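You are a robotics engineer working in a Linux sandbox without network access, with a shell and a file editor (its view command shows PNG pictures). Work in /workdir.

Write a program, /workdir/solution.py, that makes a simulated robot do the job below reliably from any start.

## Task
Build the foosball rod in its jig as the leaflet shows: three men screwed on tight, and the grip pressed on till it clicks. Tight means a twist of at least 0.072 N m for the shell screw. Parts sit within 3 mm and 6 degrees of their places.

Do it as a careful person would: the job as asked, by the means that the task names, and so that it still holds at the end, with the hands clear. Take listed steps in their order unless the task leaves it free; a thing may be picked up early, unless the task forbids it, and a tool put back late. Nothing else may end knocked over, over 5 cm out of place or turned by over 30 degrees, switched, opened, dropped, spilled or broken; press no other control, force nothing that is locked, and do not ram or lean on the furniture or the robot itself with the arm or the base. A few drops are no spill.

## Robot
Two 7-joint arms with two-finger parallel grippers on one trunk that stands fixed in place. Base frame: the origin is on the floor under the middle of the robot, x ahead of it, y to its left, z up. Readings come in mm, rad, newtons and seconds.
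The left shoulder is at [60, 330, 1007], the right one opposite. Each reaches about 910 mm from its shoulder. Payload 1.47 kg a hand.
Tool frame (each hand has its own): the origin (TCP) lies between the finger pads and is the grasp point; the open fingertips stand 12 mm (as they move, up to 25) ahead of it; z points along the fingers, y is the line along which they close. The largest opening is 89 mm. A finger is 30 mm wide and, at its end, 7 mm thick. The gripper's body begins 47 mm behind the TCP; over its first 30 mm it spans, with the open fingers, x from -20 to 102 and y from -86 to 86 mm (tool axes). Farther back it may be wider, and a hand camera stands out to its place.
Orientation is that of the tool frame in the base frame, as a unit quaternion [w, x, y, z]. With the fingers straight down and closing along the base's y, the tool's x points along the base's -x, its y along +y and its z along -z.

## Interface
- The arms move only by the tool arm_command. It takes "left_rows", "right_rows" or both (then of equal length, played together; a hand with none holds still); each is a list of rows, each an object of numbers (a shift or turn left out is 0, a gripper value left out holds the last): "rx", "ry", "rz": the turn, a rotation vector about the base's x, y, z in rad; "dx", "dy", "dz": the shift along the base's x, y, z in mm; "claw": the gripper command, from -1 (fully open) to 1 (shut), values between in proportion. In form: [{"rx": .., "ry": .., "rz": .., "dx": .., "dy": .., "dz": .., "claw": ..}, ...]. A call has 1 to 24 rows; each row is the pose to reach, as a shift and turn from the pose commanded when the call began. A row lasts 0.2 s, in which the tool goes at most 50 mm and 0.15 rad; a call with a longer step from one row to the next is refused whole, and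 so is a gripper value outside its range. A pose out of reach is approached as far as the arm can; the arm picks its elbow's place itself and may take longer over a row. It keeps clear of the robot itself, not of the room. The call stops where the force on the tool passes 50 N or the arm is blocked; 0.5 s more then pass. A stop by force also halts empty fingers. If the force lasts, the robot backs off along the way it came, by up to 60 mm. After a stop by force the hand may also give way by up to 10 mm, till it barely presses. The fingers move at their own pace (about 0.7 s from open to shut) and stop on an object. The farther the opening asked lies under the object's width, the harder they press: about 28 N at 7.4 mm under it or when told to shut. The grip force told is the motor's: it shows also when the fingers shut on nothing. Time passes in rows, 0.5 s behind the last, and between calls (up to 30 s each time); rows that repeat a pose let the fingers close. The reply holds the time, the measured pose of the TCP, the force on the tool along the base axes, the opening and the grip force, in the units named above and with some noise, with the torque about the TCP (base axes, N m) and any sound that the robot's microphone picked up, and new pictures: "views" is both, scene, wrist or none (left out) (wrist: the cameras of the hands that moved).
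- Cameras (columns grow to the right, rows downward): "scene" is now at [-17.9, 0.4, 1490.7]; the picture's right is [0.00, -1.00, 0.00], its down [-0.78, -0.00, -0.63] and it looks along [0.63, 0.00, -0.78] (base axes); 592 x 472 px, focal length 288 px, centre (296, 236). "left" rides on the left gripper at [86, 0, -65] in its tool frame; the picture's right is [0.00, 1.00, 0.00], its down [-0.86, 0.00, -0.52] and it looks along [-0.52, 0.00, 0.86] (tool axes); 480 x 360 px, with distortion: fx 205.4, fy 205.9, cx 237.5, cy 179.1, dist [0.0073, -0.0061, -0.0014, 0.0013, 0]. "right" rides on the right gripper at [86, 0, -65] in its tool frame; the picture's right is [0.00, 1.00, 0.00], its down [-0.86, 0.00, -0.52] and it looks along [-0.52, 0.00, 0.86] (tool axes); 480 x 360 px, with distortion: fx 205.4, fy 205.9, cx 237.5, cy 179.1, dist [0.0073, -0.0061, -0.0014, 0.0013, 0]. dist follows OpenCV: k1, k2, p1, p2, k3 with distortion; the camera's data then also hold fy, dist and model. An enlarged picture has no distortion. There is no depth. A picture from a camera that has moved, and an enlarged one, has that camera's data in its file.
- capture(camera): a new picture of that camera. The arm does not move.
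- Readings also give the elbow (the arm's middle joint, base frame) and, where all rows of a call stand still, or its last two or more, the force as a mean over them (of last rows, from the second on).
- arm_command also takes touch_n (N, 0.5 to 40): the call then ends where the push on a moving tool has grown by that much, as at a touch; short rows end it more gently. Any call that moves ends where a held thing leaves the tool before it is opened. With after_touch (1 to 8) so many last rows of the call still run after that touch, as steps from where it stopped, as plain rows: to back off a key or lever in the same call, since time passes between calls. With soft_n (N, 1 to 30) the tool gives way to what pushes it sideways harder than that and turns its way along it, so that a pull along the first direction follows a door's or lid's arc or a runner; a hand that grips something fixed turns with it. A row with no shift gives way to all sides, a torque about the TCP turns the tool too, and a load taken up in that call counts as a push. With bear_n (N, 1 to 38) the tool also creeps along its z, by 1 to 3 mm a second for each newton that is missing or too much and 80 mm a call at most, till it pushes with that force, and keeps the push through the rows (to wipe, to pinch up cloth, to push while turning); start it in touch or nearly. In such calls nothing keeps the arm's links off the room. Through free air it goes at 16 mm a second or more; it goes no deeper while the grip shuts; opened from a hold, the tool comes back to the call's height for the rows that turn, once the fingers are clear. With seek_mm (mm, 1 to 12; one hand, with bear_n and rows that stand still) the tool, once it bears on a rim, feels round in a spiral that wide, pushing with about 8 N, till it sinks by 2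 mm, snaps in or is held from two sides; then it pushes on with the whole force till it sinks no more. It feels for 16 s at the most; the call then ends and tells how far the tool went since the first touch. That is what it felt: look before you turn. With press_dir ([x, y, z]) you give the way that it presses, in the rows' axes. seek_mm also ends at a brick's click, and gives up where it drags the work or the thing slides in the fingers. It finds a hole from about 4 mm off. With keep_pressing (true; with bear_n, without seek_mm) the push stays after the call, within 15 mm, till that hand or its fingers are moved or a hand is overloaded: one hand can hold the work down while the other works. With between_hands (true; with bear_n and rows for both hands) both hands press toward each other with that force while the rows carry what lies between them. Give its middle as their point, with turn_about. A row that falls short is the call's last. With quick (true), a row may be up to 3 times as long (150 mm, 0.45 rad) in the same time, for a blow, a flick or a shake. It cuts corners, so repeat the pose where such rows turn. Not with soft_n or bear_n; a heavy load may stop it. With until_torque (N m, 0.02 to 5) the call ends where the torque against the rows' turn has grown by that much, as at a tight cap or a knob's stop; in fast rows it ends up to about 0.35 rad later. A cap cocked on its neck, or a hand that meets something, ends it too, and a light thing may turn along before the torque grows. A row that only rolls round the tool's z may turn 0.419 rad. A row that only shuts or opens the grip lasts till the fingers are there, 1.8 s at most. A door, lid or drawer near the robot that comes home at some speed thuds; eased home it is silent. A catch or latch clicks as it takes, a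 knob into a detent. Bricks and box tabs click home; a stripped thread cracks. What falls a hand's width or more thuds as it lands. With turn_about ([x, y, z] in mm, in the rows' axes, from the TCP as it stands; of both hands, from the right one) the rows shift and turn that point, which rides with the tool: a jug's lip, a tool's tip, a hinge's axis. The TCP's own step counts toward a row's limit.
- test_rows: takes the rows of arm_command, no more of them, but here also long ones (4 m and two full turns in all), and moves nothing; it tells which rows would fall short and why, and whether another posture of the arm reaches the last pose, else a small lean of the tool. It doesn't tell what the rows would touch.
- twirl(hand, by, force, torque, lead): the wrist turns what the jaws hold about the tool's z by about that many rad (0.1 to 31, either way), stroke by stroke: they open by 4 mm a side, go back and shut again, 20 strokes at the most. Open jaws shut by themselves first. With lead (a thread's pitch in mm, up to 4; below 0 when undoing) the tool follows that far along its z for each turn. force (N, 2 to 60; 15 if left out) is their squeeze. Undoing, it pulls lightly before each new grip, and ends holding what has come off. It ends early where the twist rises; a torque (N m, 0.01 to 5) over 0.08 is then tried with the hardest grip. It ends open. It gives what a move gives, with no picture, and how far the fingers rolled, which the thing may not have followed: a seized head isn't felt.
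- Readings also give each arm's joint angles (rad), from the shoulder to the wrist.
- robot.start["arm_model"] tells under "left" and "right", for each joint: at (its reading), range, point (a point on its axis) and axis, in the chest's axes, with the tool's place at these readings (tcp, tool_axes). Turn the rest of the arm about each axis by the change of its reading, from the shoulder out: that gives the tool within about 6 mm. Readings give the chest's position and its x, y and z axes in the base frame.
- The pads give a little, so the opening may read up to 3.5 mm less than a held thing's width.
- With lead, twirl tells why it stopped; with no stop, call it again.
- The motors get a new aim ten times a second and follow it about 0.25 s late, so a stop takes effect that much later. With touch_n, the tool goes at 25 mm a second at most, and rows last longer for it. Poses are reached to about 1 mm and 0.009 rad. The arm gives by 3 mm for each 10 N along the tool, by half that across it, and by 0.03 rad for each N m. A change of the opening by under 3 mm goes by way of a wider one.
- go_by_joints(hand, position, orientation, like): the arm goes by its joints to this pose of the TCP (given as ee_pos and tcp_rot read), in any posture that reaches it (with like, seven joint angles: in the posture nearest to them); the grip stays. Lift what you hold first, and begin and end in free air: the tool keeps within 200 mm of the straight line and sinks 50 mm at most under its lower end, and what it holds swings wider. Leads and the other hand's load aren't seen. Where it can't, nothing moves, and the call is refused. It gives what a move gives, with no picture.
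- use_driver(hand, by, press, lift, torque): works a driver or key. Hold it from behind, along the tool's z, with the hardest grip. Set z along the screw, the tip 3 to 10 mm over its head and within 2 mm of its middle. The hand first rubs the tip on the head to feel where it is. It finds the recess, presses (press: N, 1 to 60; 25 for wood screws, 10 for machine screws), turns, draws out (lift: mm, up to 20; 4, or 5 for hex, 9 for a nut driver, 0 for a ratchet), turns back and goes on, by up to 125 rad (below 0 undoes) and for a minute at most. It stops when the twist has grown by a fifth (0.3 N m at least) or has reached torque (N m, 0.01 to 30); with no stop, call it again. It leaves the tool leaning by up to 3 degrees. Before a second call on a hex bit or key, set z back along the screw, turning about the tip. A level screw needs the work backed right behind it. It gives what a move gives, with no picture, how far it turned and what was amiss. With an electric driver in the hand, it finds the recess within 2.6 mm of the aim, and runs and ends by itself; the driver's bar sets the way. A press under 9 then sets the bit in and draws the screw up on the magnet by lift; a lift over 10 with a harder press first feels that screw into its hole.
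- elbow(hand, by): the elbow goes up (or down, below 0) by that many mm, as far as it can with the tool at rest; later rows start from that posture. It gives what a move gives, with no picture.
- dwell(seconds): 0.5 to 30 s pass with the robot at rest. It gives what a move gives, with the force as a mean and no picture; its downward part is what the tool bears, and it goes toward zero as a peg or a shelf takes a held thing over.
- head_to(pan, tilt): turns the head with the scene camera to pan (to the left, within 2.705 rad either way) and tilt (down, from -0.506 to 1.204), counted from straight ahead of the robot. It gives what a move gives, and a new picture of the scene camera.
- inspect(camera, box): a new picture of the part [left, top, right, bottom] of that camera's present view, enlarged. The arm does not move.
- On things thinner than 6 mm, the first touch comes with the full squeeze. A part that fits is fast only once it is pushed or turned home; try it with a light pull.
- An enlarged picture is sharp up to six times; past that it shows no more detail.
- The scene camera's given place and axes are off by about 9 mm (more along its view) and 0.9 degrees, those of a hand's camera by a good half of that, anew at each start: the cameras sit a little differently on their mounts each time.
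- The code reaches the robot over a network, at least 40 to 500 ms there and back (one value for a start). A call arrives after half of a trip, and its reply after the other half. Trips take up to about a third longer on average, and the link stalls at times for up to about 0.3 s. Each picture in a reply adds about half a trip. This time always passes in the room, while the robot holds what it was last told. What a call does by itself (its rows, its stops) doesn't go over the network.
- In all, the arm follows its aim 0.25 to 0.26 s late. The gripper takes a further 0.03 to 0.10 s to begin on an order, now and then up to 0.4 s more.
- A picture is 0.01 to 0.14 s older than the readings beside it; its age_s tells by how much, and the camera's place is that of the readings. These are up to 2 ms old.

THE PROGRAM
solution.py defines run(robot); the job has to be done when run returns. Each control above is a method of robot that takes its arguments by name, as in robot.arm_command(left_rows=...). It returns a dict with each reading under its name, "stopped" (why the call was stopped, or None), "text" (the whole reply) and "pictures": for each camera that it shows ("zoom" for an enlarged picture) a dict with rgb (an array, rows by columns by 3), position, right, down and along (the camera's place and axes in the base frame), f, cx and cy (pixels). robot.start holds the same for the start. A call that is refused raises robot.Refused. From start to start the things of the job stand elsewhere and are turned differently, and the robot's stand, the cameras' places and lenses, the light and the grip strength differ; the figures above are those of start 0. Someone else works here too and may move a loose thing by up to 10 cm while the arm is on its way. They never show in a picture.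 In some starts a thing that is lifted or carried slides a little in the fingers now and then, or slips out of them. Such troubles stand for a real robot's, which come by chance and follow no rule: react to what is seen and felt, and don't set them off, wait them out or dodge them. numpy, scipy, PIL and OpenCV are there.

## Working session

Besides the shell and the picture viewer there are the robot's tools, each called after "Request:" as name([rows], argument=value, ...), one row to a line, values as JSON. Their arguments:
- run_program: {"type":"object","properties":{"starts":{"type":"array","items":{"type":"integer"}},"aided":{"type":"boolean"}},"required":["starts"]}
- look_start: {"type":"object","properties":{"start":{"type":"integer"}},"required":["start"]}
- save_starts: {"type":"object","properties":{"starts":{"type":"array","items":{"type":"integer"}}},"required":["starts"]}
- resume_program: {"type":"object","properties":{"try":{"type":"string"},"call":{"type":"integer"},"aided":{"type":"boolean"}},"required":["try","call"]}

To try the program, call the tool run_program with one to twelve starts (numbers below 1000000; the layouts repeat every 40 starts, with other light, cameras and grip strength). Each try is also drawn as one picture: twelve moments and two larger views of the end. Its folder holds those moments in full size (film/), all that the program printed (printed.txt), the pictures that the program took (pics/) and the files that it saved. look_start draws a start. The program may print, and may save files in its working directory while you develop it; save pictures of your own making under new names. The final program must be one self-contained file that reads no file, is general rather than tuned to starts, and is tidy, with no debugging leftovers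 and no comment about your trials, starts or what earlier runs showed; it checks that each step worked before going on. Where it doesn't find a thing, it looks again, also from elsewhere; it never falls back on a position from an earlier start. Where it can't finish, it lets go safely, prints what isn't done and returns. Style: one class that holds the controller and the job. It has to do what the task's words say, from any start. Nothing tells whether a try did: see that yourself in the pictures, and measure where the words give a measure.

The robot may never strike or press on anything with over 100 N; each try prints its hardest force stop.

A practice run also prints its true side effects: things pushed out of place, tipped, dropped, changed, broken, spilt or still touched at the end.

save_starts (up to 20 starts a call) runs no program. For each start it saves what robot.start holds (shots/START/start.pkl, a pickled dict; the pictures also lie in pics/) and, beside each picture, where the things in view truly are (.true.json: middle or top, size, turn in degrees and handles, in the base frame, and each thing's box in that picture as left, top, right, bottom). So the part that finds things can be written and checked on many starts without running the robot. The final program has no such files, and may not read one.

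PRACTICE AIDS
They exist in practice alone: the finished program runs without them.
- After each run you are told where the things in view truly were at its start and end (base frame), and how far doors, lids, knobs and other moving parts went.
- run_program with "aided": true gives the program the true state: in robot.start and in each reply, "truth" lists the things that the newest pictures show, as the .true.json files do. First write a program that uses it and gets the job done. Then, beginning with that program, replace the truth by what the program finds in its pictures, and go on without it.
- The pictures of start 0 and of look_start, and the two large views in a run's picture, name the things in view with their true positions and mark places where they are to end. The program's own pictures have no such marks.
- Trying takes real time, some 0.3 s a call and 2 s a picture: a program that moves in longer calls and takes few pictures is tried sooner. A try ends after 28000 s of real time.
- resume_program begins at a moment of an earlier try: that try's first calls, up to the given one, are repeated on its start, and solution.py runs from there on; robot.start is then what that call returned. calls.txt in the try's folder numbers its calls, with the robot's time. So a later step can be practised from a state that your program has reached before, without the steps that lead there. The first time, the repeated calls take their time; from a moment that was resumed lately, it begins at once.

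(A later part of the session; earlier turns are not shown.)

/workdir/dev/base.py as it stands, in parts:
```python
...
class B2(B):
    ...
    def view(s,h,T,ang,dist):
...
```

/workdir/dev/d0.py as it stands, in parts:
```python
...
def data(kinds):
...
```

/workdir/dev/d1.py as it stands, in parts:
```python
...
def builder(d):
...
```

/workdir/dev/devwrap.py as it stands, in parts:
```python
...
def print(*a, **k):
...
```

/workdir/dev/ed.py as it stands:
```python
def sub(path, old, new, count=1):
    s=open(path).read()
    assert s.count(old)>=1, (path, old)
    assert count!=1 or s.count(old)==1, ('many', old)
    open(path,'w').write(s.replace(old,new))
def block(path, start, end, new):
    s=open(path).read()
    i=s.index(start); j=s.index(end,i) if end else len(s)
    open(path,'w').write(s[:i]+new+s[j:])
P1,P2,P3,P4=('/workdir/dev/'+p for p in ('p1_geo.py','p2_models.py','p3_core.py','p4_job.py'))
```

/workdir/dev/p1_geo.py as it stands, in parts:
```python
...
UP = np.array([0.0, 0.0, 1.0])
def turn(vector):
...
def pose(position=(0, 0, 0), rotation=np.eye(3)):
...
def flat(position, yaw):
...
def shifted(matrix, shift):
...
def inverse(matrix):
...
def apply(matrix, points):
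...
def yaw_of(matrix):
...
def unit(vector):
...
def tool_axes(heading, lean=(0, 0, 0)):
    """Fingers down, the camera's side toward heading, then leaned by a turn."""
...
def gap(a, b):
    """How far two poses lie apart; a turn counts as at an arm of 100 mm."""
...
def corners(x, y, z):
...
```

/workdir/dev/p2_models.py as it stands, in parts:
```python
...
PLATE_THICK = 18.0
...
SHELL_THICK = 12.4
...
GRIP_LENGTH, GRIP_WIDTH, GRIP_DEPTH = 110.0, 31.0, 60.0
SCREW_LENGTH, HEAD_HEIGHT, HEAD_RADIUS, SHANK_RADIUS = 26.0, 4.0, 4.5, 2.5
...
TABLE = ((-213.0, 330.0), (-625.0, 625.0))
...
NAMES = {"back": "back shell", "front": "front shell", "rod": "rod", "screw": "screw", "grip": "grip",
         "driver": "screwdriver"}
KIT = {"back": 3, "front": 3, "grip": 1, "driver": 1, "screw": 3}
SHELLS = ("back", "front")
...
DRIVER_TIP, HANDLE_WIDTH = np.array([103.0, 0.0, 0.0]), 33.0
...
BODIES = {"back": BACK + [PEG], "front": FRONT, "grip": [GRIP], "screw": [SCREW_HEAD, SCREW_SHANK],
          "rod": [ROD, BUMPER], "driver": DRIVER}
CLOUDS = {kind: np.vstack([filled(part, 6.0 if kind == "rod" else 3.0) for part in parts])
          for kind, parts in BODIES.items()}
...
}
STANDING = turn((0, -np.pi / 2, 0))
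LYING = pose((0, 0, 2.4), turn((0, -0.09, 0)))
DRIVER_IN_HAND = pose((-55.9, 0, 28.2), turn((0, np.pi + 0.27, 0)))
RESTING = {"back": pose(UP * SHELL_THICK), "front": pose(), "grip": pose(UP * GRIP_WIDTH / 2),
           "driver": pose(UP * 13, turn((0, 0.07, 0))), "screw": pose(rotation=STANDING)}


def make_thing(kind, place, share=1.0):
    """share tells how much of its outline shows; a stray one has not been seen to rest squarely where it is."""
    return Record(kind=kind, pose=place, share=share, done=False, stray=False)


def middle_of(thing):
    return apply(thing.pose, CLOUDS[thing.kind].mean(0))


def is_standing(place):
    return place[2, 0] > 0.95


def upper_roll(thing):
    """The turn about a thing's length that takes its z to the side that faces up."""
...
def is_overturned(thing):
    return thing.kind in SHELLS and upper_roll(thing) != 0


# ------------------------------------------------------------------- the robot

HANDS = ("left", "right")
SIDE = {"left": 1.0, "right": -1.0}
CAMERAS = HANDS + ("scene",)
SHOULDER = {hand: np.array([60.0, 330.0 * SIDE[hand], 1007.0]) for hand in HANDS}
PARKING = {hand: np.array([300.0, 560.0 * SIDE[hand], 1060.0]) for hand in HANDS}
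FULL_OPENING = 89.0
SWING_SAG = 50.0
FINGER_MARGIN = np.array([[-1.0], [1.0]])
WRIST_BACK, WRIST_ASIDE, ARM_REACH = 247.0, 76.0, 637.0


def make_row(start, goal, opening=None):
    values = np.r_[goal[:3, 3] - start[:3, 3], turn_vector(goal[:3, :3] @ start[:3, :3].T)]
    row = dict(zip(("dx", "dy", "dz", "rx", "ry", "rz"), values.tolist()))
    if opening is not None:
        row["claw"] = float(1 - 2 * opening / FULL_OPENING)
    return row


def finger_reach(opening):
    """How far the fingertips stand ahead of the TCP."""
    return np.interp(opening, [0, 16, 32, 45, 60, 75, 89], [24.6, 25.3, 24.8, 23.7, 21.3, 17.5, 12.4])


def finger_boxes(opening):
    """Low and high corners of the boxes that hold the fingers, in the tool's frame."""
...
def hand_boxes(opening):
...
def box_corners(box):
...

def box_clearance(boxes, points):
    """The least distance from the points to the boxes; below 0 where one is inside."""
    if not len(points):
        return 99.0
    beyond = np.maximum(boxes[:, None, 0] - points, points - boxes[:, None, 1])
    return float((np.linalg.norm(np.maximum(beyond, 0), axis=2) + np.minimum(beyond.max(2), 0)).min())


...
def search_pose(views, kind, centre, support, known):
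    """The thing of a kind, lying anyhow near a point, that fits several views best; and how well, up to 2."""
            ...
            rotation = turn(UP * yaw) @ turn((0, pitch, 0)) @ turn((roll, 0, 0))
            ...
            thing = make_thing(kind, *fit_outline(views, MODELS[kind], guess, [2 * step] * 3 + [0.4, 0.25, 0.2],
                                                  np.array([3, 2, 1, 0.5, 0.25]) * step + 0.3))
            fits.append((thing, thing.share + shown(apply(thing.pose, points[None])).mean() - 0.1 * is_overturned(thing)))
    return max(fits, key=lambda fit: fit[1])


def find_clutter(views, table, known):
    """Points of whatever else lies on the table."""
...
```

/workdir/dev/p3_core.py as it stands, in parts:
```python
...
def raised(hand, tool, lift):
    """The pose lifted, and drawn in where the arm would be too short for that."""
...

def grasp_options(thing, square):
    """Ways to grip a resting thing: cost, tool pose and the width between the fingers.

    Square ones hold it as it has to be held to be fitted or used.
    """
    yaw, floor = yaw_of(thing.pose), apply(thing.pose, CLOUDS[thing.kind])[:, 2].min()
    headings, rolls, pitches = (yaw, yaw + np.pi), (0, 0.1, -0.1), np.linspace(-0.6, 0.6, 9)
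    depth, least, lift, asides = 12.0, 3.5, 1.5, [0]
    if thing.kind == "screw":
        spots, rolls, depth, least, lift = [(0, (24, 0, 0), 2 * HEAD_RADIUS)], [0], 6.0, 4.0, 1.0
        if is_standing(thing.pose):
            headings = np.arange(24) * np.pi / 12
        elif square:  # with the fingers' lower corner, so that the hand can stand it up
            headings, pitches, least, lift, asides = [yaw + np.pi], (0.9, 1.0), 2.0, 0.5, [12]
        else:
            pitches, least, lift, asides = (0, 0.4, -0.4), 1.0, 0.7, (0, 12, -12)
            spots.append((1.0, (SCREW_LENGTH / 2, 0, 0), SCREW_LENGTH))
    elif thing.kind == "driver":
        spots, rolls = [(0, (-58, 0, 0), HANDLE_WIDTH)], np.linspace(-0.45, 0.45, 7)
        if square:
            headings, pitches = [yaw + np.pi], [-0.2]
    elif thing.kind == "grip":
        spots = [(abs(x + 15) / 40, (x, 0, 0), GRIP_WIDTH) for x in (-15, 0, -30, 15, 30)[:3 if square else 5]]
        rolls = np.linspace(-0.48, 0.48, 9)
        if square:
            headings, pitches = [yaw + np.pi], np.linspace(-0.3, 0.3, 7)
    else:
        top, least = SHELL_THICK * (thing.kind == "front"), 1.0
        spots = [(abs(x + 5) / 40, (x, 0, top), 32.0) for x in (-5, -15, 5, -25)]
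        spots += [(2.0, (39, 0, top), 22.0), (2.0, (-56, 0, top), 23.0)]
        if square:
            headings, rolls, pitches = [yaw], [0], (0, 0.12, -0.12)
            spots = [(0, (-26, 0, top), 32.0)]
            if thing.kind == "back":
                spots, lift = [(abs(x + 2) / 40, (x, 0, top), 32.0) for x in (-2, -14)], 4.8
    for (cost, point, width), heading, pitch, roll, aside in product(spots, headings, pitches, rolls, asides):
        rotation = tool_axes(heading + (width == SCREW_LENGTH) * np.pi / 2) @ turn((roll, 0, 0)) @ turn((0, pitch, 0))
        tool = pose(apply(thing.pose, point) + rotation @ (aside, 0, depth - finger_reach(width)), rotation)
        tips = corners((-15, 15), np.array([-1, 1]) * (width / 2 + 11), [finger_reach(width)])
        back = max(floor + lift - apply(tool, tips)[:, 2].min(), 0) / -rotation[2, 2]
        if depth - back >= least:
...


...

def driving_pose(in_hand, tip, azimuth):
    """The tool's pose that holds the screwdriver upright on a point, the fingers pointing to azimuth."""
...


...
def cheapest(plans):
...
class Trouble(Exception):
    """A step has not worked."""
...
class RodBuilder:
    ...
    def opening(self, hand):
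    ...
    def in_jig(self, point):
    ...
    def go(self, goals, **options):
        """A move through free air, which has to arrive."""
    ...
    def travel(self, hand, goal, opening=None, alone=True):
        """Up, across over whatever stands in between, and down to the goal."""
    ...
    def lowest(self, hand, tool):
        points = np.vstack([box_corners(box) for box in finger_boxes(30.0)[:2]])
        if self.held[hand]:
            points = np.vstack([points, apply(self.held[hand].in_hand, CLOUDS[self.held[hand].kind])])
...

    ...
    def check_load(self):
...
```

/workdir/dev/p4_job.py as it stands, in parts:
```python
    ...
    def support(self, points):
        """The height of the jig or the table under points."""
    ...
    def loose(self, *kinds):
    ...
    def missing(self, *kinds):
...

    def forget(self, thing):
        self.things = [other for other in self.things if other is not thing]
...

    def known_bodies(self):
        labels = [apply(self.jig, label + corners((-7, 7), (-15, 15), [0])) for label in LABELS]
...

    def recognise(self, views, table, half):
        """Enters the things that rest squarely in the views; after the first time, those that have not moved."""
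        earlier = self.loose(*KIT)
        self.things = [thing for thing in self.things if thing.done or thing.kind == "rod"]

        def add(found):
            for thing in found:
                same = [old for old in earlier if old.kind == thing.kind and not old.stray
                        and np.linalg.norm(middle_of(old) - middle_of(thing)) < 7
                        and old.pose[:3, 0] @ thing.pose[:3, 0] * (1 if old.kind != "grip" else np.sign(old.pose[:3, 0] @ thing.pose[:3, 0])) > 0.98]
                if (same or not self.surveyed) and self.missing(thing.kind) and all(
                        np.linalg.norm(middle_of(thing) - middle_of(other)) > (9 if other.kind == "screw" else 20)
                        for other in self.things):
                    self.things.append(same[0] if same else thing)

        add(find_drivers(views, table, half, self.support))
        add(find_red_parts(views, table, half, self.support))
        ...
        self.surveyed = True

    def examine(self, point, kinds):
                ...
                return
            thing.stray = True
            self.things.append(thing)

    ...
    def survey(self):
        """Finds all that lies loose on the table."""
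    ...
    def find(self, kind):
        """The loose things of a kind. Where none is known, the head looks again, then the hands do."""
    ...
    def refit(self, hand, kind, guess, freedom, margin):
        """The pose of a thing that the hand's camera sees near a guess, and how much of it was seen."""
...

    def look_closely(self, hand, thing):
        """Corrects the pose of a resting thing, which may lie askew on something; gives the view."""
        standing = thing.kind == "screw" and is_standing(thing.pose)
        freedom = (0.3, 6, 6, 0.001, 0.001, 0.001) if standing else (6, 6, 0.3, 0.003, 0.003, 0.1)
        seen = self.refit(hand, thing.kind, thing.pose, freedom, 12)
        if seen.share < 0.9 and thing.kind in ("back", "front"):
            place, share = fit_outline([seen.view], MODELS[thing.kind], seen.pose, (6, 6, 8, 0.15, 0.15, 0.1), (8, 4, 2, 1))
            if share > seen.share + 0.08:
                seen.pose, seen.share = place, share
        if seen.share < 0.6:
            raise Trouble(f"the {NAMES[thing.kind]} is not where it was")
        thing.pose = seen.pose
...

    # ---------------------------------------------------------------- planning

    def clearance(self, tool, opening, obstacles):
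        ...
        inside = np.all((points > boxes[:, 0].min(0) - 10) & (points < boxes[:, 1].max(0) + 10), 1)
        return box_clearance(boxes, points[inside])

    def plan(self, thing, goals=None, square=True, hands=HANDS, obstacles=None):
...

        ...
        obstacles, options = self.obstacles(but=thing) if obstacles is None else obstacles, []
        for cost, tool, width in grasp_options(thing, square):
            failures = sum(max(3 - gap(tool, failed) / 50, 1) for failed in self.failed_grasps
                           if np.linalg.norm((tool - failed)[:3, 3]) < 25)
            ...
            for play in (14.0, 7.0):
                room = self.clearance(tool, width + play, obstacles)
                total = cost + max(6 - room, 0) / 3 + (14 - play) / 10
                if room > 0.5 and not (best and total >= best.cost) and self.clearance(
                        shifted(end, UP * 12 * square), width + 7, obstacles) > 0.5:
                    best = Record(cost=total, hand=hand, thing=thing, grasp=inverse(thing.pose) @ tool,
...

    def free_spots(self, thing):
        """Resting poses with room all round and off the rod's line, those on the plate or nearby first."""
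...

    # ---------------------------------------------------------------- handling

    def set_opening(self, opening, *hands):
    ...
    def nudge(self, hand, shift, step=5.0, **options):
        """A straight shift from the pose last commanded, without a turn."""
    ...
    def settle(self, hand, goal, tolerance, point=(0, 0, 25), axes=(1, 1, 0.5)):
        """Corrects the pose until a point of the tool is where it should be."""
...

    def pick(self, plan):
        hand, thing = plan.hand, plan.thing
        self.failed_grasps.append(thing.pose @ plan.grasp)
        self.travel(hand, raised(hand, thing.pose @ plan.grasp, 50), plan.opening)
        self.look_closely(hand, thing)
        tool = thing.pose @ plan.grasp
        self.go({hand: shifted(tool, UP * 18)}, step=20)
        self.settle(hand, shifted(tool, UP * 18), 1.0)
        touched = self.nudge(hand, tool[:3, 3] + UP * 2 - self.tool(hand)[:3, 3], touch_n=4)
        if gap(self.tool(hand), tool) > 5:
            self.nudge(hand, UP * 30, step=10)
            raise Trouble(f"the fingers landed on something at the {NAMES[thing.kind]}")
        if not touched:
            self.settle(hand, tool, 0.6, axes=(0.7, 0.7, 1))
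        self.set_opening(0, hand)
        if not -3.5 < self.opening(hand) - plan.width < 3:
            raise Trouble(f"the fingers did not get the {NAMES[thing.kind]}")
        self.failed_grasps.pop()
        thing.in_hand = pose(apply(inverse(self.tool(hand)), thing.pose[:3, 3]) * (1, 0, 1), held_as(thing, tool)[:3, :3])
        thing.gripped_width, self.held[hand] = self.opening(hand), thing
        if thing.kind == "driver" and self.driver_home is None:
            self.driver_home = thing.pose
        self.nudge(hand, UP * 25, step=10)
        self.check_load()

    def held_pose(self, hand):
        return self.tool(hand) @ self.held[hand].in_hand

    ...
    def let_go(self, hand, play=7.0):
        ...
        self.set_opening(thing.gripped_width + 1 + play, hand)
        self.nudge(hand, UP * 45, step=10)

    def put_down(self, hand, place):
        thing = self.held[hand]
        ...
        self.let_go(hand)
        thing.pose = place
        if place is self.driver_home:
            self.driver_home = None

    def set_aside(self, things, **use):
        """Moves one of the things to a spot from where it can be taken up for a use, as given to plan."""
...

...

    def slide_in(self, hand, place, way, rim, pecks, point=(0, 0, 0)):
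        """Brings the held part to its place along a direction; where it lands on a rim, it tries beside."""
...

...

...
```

View /workdir/dev/m.png

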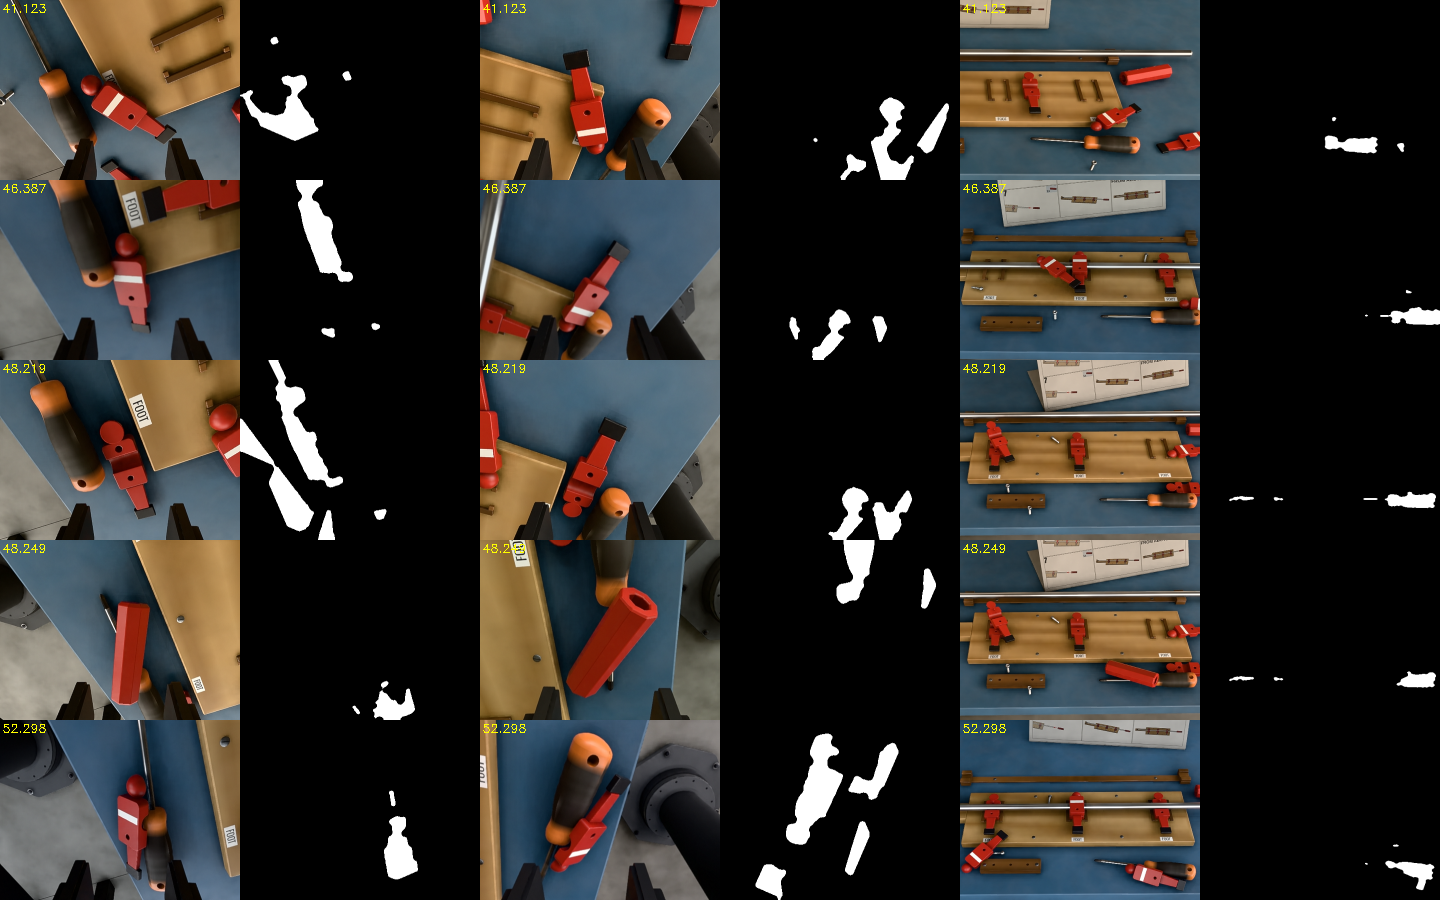

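```bash
cd /workdir/dev; cat > e7.py <<'EOF'
from ed import *
block(P2,'STANDING = turn(','def middle_of','''STANDING = turn((0, -np.pi / 2, 0))
DRIVER_IN_HAND = pose((-55.9, 0, 28.2), turn((0, np.pi + 0.27, 0)))


def make_thing(kind, place, share=1.0, stray=False):
    """share tells how much of its outline shows; a stray one has turned up where it was not before."""
    return Record(kind=kind, pose=place, share=share, stray=stray, sure=True, done=False)


def laid(kind, rotation):
    """The pose in which a thing, so turned, touches the plane z = 0."""
    return pose(-UP * (CLOUDS[kind] @ rotation[2]).min(), rotation)


RESTING = {kind: laid(kind, turn((0, pitch, 0)))
           for kind, pitch in (("back", 0), ("front", 0), ("grip", 0), ("driver", 0.07), ("screw", -0.09))}


''')
sub(P2,'''def is_standing(place):
    return place[2, 0] > 0.95
''','''def is_standing(thing):
    return thing.kind == "screw" and thing.pose[2, 0] > 0.95
''')
sub(P2,'''    return thing.kind in SHELLS and upper_roll(thing) != 0
''','''    return thing.kind in SHELLS and upper_roll(thing) != 0


def resting(thing):
    """How a thing would rest on the plane z = 0, with the side up that is up now."""
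    if is_overturned(thing):
        return laid(thing.kind, turn((-upper_roll(thing), 0, 0)))
    return laid("screw", STANDING) if is_standing(thing) else RESTING[thing.kind]


def toppling(shell):
    """A pose on the plane z = 0, within reach of an overturned shell's, from which it falls right side up."""
    if np.cos(upper_roll(shell)) < -0.5:
        return pose((-49, 0, 0)) @ laid(shell.kind, turn((0, -1.2, 0)))
    return laid(shell.kind, turn((-0.85 * np.sign(upper_roll(shell)), 0, 0)))


def tidied(thing, floor):
    """The pose of a round thing with its z near the top, and flat or upright on the floor if it nearly is."""
    if thing.kind in SHELLS:
        return thing.pose
    place = thing.pose @ pose(rotation=turn((np.round(upper_roll(thing) / (np.pi / 4)) * np.pi / 4, 0, 0)))
    if thing.kind != "screw":
        return place
    head, rest = apply(place, (20, 0, 0)), resting(thing)
    level = flat((0, 0, floor), yaw_of(place)) @ rest
    level = shifted(level, (head - apply(level, (20, 0, 0))) * (1, 1, 0))
    near = np.linalg.norm(apply(level, [(0, 0, 0), (24, 0, 0)]) - apply(place, [(0, 0, 0), (24, 0, 0)]), axis=1) < (5, 2.5)
    return level if near.all() else place
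''')
sub(P2,'''np.array([3, 2, 1, 0.5, 0.25]) * step + 0.3))
''','''np.array([3, 2, 1, 0.5, 0.25]) * step + 0.3), stray=True)
''')
sub(P2,'''    return max(fits, key=lambda fit: fit[1])


def find_clutter''','''    thing, score = max(fits, key=lambda fit: fit[1])
    thing.pose = tidied(thing, support(middle_of(thing)))
    return thing, score


def find_clutter''')
block(P3,'def grasp_options(','def driving_pose','''def grasp_options(thing, square):
    """Ways to grip a resting thing: cost, tool pose and the width between the fingers.

    Square ones hold it as it has to be held to be fitted or used.
    """
    frame = thing.pose @ pose(rotation=turn((upper_roll(thing), 0, 0)))
    headings, rolls = (0, np.pi), (0, 0.1, -0.1)
    pitches = [(pitch, 0) for pitch in np.linspace(-0.6, 0.6, 9)]  # each with the grasp's offset across the pads
    depths, least, lift = (12.0, 7.0), 3.5, 1.5
    if is_standing(thing):
        frame, headings, rolls = pose(apply(thing.pose, (24, 0, 0))), np.arange(24) * np.pi / 12, [0]
        spots, depths, least = [(0, (0, 0, 0), 2 * HEAD_RADIUS)], (6.0, 4.0), 4.0
    elif thing.kind == "screw":
        spots, rolls, depths, least, lift = [(0, (24, 0, 0), 2 * HEAD_RADIUS)], (0, 0.15, -0.15), [6.0], 1.0, 0.3
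        if square:  # with the fingers' lower corner, so that the hand can stand it up
            headings, rolls, pitches = [np.pi], [0], [(1.0, 12), (1.1, 12)]
        else:
            pitches = [(0.09, 0), (0.09, 12), (0.09, -12), (-0.09, 12), (-0.09, -12), (0.5, 12), (-0.5, -12)]
            spots.append((1.0, (SCREW_LENGTH / 2, 0, 0), SCREW_LENGTH))
    elif thing.kind == "driver":
        spots, rolls = [(0, (-58, 0, 0), HANDLE_WIDTH)], np.linspace(-0.45, 0.45, 7)
        if square:
            headings, pitches, depths = [np.pi], [(-0.27, 0)], [12.0]
    elif thing.kind == "grip":
        spots = [(abs(x + 15) / 40, (x, 0, 0), GRIP_WIDTH) for x in (-15, 0, -30, 15, 30)[:3 if square else 5]]
        rolls = np.linspace(-0.48, 0.48, 9)
        if square:
            headings, pitches = [np.pi], pitches[2:-2]
    else:
        torso = apply(inverse(frame) @ thing.pose, BODIES[thing.kind][0])
        y, top, width, least = torso[:, 1].mean().round() and torso[:, 1].max() - SHELL_THICK / 2, torso[:, 2].max(), np.ptp(torso[:, 1]), 1.0
        spots = [(abs(x + 5) / 40, (x, y, top), width) for x in ((-5, -15, 5, -25) if width > 20 else (-20, -5))]
        if width > 20:
            spots += [(2.0, (39, 0, top), 22.0), (2.0, (-56, 0, top), 23.0)]
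        if square and is_overturned(thing):
            spots = []
        elif square:
            headings, rolls, pitches = [0], [0], [(0, 0), (0.12, 0), (-0.12, 0)]
            spots = [(0, (-26, 0, top), width)]
            if thing.kind == "back":
                spots, depths, lift = [(abs(x + 2) / 40, (x, 0, top), width) for x in (-2, -14)], [12.0], 4.8
        elif is_overturned(thing):
            pitches.append((1.1, 8))
    cloud = apply(thing.pose, CLOUDS[thing.kind])
    floors = [(normal, (cloud @ normal).min() + lift) for normal in (UP, frame[:3, 2])]
    for (cost, point, width), heading, (pitch, aside), roll, depth in product(spots, headings, pitches, rolls, depths):
        rotation = frame[:3, :3] @ tool_axes(heading + (width == SCREW_LENGTH) * np.pi / 2) @ turn((roll, 0, 0)) @ turn((0, pitch, 0))
        tool = pose(apply(frame, point) + rotation @ (aside, 0, depth - finger_reach(width)), rotation)
        tips = apply(tool, corners((-15, 15), np.array([-1, 1]) * (width / 2 + 11), [finger_reach(width)]))
        if rotation[2, 2] < -0.3:
            back = max(0, *((level - (tips @ normal).min()) / -(rotation[:, 2] @ normal) for normal, level in floors))
            if depth - back >= least and (depth == depths[0] or back == 0):
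                lean = np.abs(np.arcsin(rotation[2, :2])) @ (3, 5)
                yield cost + lean + abs(aside) / 12 + (depths[0] - depth) / 4, tool @ pose((0, 0, -back)), width


def held_as(thing, tool):
    """The thing's pose in the tool's frame, once the pads have centred it and turned its sides square to them."""
    in_hand = inverse(tool) @ thing.pose
    if abs(in_hand[1, 0]) < 0.9:
        x, across = unit(in_hand[:3, 0] * (1, 0, 1)), np.array([0.0, 1.0, 0.0])
        if thing.kind in SHELLS and abs(in_hand[1, 2]) > 0.7:
            y = np.cross(across * np.sign(in_hand[1, 2]), x)
        else:
            y = across * np.copysign(1, in_hand[1, 1])
        in_hand[:3, :3] = np.c_[x, y, np.cross(x, y)]
    sides = apply(in_hand, np.vstack(BODIES[thing.kind][:4]))[:, 1]
    return shifted(in_hand, (0, -(sides.min() + sides.max()) / 2, 0))


def way_out(tool):
    """Upward, but without moving the fingers toward what lies between them."""
    return unit(UP - tool[2, 1] * tool[:3, 1])


''')
sub(P3,'''        y, top, width, least = torso[:, 1].mean().round() and torso[:, 1].max() - SHELL_THICK / 2, torso[:, 2].max(), np.ptp(torso[:, 1]), 1.0
''','''        width, top, least = np.ptp(torso[:, 1]), torso[:, 2].max(), 1.0
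        y = torso[:, 1].max() - width / 2
''')
sub(P3,'''        points = np.vstack([box_corners(box) for box in finger_boxes(30.0)[:2]])
''','''        points = hand_corners(30.0)
''')
sub(P2,'''def box_clearance(''','''def hand_corners(opening):
    """The corners of the hand's boxes, those of the two fingertips first."""
    return np.vstack([box_corners(box) for box in hand_boxes(opening)])


def box_clearance(''')
block(P4,'    def forget(','    def known_bodies','')
block(P4,'        earlier = self.loose(*KIT)','        add(find_drivers','''        earlier = self.loose(*KIT)
        self.things = [thing for thing in self.things if thing.done or thing.kind == "rod"]

        def add(found):
            for thing in found:
                middle = middle_of(thing)
                same = [old for old in earlier if old.sure and old.kind == thing.kind
                        and np.linalg.norm(middle_of(old) - middle) < 7 and abs(old.pose[:3, 0] @ thing.pose[:3, 0]) > 0.98]
                if (same or not self.surveyed) and self.missing(thing.kind) and all(
                        np.linalg.norm(middle - middle_of(other)) > (9 if other.kind == "screw" else 20)
                        for other in self.things):
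                    self.things.append(same[0] if same else thing)

''')
sub(P4,'''            thing.stray = True
''','')
block(P4,'    def look_closely(','    # ---------------------------------------------------------------- planning','''    def look_closely(self, hand, thing):
        """Corrects the pose of a resting thing; gives the view."""
        freedom = (0.3, 6, 6, 0.001, 0.001, 0.001) if is_standing(thing) else (6, 6, 0.3, 0.003, 0.003, 0.1)
        seen = self.refit(hand, thing.kind, thing.pose, freedom, 4 if thing.stray and thing.kind == "screw" else 12)
        if seen.share < 0.7 * min(thing.share, 0.85):
            thing.sure = False
            raise Trouble(f"the {NAMES[thing.kind]} is not where it was")
        thing.pose = seen.pose
        return seen.view

''')
sub(P4,'''        return box_clearance(boxes, points[inside])
''','''        over_table = apply(tool, hand_corners(opening)[16:])[:, 2].min() - self.jig[2, 3] + PLATE_THICK
        return min(box_clearance(boxes, points[inside]), over_table)
''')
sub(P4,'''        for cost, tool, width in grasp_options(thing, square):
''','''        beneath = obstacles[:, 2] < apply(thing.pose, CLOUDS[thing.kind])[:, 2].min() + 1
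        around = obstacles[~beneath | (np.linalg.norm(obstacles - middle_of(thing), axis=1) > 70)]
        for cost, tool, width in grasp_options(thing, square):
''')
sub(P4,'room = self.clearance(tool, width + play, obstacles)','room = self.clearance(tool, width + play, around)')
sub(P4,'''shifted(end, UP * 12 * square), width + 7, obstacles) > 0.5:''','''shifted(end, UP * (12 if square else 1.5)), width + 7, obstacles) > 0.5:''')
block(P4,'    def free_spots(','    # ---------------------------------------------------------------- handling','''    def free_spots(self, thing, rest):
        """Level frames off the rod's line where a thing so resting has room all round; the handiest first."""
        obstacles = self.obstacles(but=thing)
        spots = [(-58, y + 17 * way, 0, way * np.pi / 2) for y, way in product((-95, 95), (-1, 1)) if thing.kind in SHELLS]
        yaws = (np.pi / 2,) if thing.kind == "grip" else np.arange(4) * np.pi / 2
        middle = self.in_jig(middle_of(thing))
        spots += sorted(product(range(-170, 200, 15), range(-570, 600, 30), [-PLATE_THICK], yaws),
                        key=lambda spot: np.linalg.norm(middle - spot[:3]))
        trees = {z: cKDTree(obstacles[obstacles[:, 2] > self.jig[2, 3] + z + 1][:, :2]) for z in (0, -PLATE_THICK)}
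        for x, y, z, yaw in spots:
            spot = self.jig @ flat((x, y, z), yaw)
            points = apply(spot @ rest, CLOUDS[thing.kind][::7])
            across, along, _ = self.in_jig(points).T
            if (np.abs(across).min() > (45 if z else 30) and across.min() > TABLE[0][0] + 10
                    and np.abs(along).max() < TABLE[1][1] - 15 and trees[z].query(points[:, :2])[0].min() > 14):
                yield spot

''')
block(P4,'    def pick(','    def held_pose','''    def pick(self, plan):
        hand, thing = plan.hand, plan.thing
        self.failed_grasps.append(thing.pose @ plan.grasp)
        self.travel(hand, raised(hand, thing.pose @ plan.grasp, 50), plan.opening)
        self.look_closely(hand, thing)
        tool, thing.sure = thing.pose @ plan.grasp, False
        way = way_out(tool)
        self.go({hand: shifted(tool, way * 18)}, step=20)
        self.settle(hand, shifted(tool, way * 18), 1.0)
        touched = self.nudge(hand, tool[:3, 3] + way * 2 - self.tool(hand)[:3, 3], touch_n=4)
        if gap(self.tool(hand), tool) > 5:
            self.nudge(hand, way * 30, step=10)
            raise Trouble(f"the fingers landed on something at the {NAMES[thing.kind]}")
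        if not touched:
            self.settle(hand, tool, 0.6, axes=(0.7, 0.7, 1))
        self.set_opening(0, hand)
        if not -3.5 < self.opening(hand) - plan.width < 3:
            raise Trouble(f"the fingers did not get the {NAMES[thing.kind]}")
        self.failed_grasps.pop()
        thing.in_hand = held_as(thing, self.tool(hand))
        thing.gripped_width, self.held[hand] = self.opening(hand), thing
        if thing.kind == "driver" and self.driver_home is None:
            self.driver_home = thing.pose
        self.nudge(hand, UP * 25, step=10)
        self.check_load()

''')
sub(P4,'''        self.nudge(hand, UP * 45, step=10)

    def put_down''','''        self.nudge(hand, way_out(self.tool(hand)) * 45, step=10)

    def put_down''')
sub(P4,'''        thing.pose = place
        if place is''','''        thing.pose, thing.sure = place, True
        if place is''')
block(P4,'    def set_aside(','    def slide_in(','''    def plan_aside(self, thing, **use):
        """A plan that moves a thing to a spot from where it can be taken up for a use, as given to plan."""
        obstacles, rest = self.obstacles(but=thing), resting(thing)
        if self.plan(thing, square=False) is None:
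            return None
        onward = ((self.plan(make_thing(thing.kind, spot @ rest), obstacles=obstacles, **use), spot @ rest)
                  for spot in self.free_spots(thing, rest))
        return self.plan(thing, list(islice(((plan.cost, place) for plan, place in onward if plan), 12)), False)

    def set_aside(self, things, **use):
        plan = cheapest(self.plan_aside(thing, **use) for thing in things)
        if plan is None:
            raise Trouble(f"the {NAMES[things[0].kind]} cannot be gripped where it lies")
        self.pick(plan)
        self.put_down(plan.hand, plan.goal)

    def take(self, things, **use):
        """Takes up one of the things for a use, with a change of grip or of hand if need be."""
        for _ in range(3):
            plan = cheapest(self.plan(thing, **use) for thing in things)
            if plan:
                self.pick(plan)
                return plan
            self.set_aside(things, **use)
        raise Trouble(f"no {NAMES[things[0].kind]} can be taken up")

    def turn_over(self, shell):
        """Sets an overturned shell on its edge, so that it sinks down right side up."""
        spots = islice(self.free_spots(shell, RESTING[shell.kind]), 60)
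        plan = self.take([shell], square=False,
                         goals=[(index / 40, spot @ toppling(shell)) for index, spot in enumerate(spots)])
        self.put_down(plan.hand, plan.goal)
        shell.sure = False
        self.survey()

    def fetch(self, kind, **use):
        """Takes up a thing of a kind; one that has strayed comes first, as it may be in the way."""
        for thing in filter(is_overturned, self.find(kind)):
            self.turn_over(thing)
        things = self.find(kind)
        return self.take([thing for thing in things if thing.stray] or things, **use)

''')
EOF
python3 e7.py; grep -n "is_standing\|RESTING_H\|TIP_DOWN\|LYING\|Record(kind" p?_*.py
cat > d7.py <<'EOF'
from d1 import *
import time,os
CEN={'screw':(13,0,0),'grip':(0,0,0),'front':(-16.7,0,6.2),'back':(-16.7,0,-3.2)}
def cases():
    FIT={}; out=[]
    for d in data(['screw','front','back','grip']):
        c=np.array(d.true['centre']); b=builder(d); others=[]
        for t in d.others:
            if getattr(t,'used',0):
                k=min(FIT,key=lambda k:np.linalg.norm(np.array(k)-t.pose[:3,3]))
                t=FIT[k] if np.linalg.norm(np.array(k)-t.pose[:3,3])<1 else t
            others.append(t)
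        b.things=others; b.leaflet=[]
        f,s=search_pose(d.close,d.kind,c+(5,3,-4),b.support,b.known_bodies()); FIT[tuple(c)]=f
        print(d.tag,d.kind[0],round(s,2),round(f.share,2),np.round(apply(f.pose,CEN[d.kind])-c,1),d.true['tilt'],np.round(np.degrees(np.arccos(f.pose[2,0 if d.kind=='screw' else 2]))))
        b.things=others+[f]; b.clutter=d.clutter[(np.linalg.norm((d.clutter-c)[:,:2],axis=1)>70)|(d.clutter[:,2]>c[2]+60)]
        out.append((d.tag,b.__dict__))
    pickle.dump(out,open('cases.pkl','wb'))
if __name__=='__main__': cases()
EOF
python3 d7.py | grep " s "
```

```text
p2_models.py:134:    return Record(kind=kind, pose=place, share=share, stray=stray, sure=True, done=False)
p2_models.py:150:def is_standing(thing):
p2_models.py:168:    return laid("screw", STANDING) if is_standing(thing) else RESTING[thing.kind]
p2_models.py:367:                found.append(Record(kind=kind, pose=place, share=share, tree=cKDTree(apply(place, CLOUDS[kind]))))
p3_core.py:42:    if is_standing(thing):
p4_job.py:131:        freedom = (0.3, 6, 6, 0.001, 0.001, 0.001) if is_standing(thing) else (6, 6, 0.3, 0.003, 0.003, 0.1)
p4_job.py:474:            self.held[hand] = Record(kind="rod", pose=rod.pose, in_hand=inverse(self.tool(hand)) @ rod.pose,
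40.209 s 1.54 0.72 [-0.6 -0.7  0.4] 0 0.0
40.318 s 1.39 0.47 [-2.6 -2.5  4.2] 84 73.0
41.154 s 1.78 0.8 [-0.8 -0.1  0.5] 83 85.0
41.278 s 1.65 0.7 [-0.4 -0.   0.5] 84 85.0
42.199 s 1.59 0.8 [0.7 0.  0.8] 84 85.0
42.315 s 1.64 0.68 [-0.4  0.5  0.1] 0 0.0
42.347 s 1.69 0.72 [0.7 0.5 0.1] 0 0.0
43.224 s 1.55 0.84 [-0.1  0.  -0.2] 0 nan
43.255 s 1.61 0.79 [-0.9  0.8  0.5] 84 85.0
43.319 s 1.79 0.85 [-0.   0.7 -0.2] 0 0.0
44.202 s 1.79 0.87 [-0.2 -0.4  0.2] 0 0.0
44.234 s 1.81 0.84 [0.1 0.4 0.2] 0 0.0
44.293 s 1.57 0.88 [-0.1  0.1 -0.3] 0 0.0
45.200 s 1.87 0.9 [0.6 0.3 0.9] 83 85.0
45.306 s 1.85 0.87 [0.2 0.4 0.2] 0 0.0
45.337 s 1.44 0.56 [ 0.7 -0.1  0.9] 84 85.0
46.265 s 1.46 0.69 [ 0.1 -0.3  0.5] 84 85.0
46.297 s 1.58 0.66 [-0.   0.2 -0.2] 0 0.0
46.357 s 1.81 0.83 [ 0.3 -0.6  0.5] 84 85.0
47.247 s 1.24 0.4 [-0.9  0.1  3.1] 84 110.0
47.275 s 1.36 0.68 [-0.4 -0.3  0.7] 84 85.0
47.340 s 1.8 0.85 [-0.4 -0.4  0.1] 0 0.0
48.192 s 1.53 0.73 [-0.5  0.2  0.4] 84 85.0
48.312 s 1.59 0.62 [-0.2  0.3  0.4] 84 85.0
48.344 s 1.67 0.76 [-0.2 -0.1  0.4] 84 85.0
49.189 s 1.28 0.59 [-0.5  0.8  0.2] 47 42.0
49.306 s 1.88 0.9 [ 0.4 -0.  -0.2] 0 0.0
52.209 s 1.86 0.93 [ 0.4 -0.6 -0. ] 0 0.0
52.240 s 1.65 0.72 [-0.3  0.9  0.6] 83 85.0/workdir/dev/d7.py:15: RuntimeWarning: invalid value encountered in arccos
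  print(d.tag,d.kind[0],round(s,2),round(f.share,2),np.round(apply(f.pose,CEN[d.kind])-c,1),d.true['tilt'],np.round(np.degrees(np.arccos(f.pose[2,0 if d.kind=='screw' else 2]))))
```

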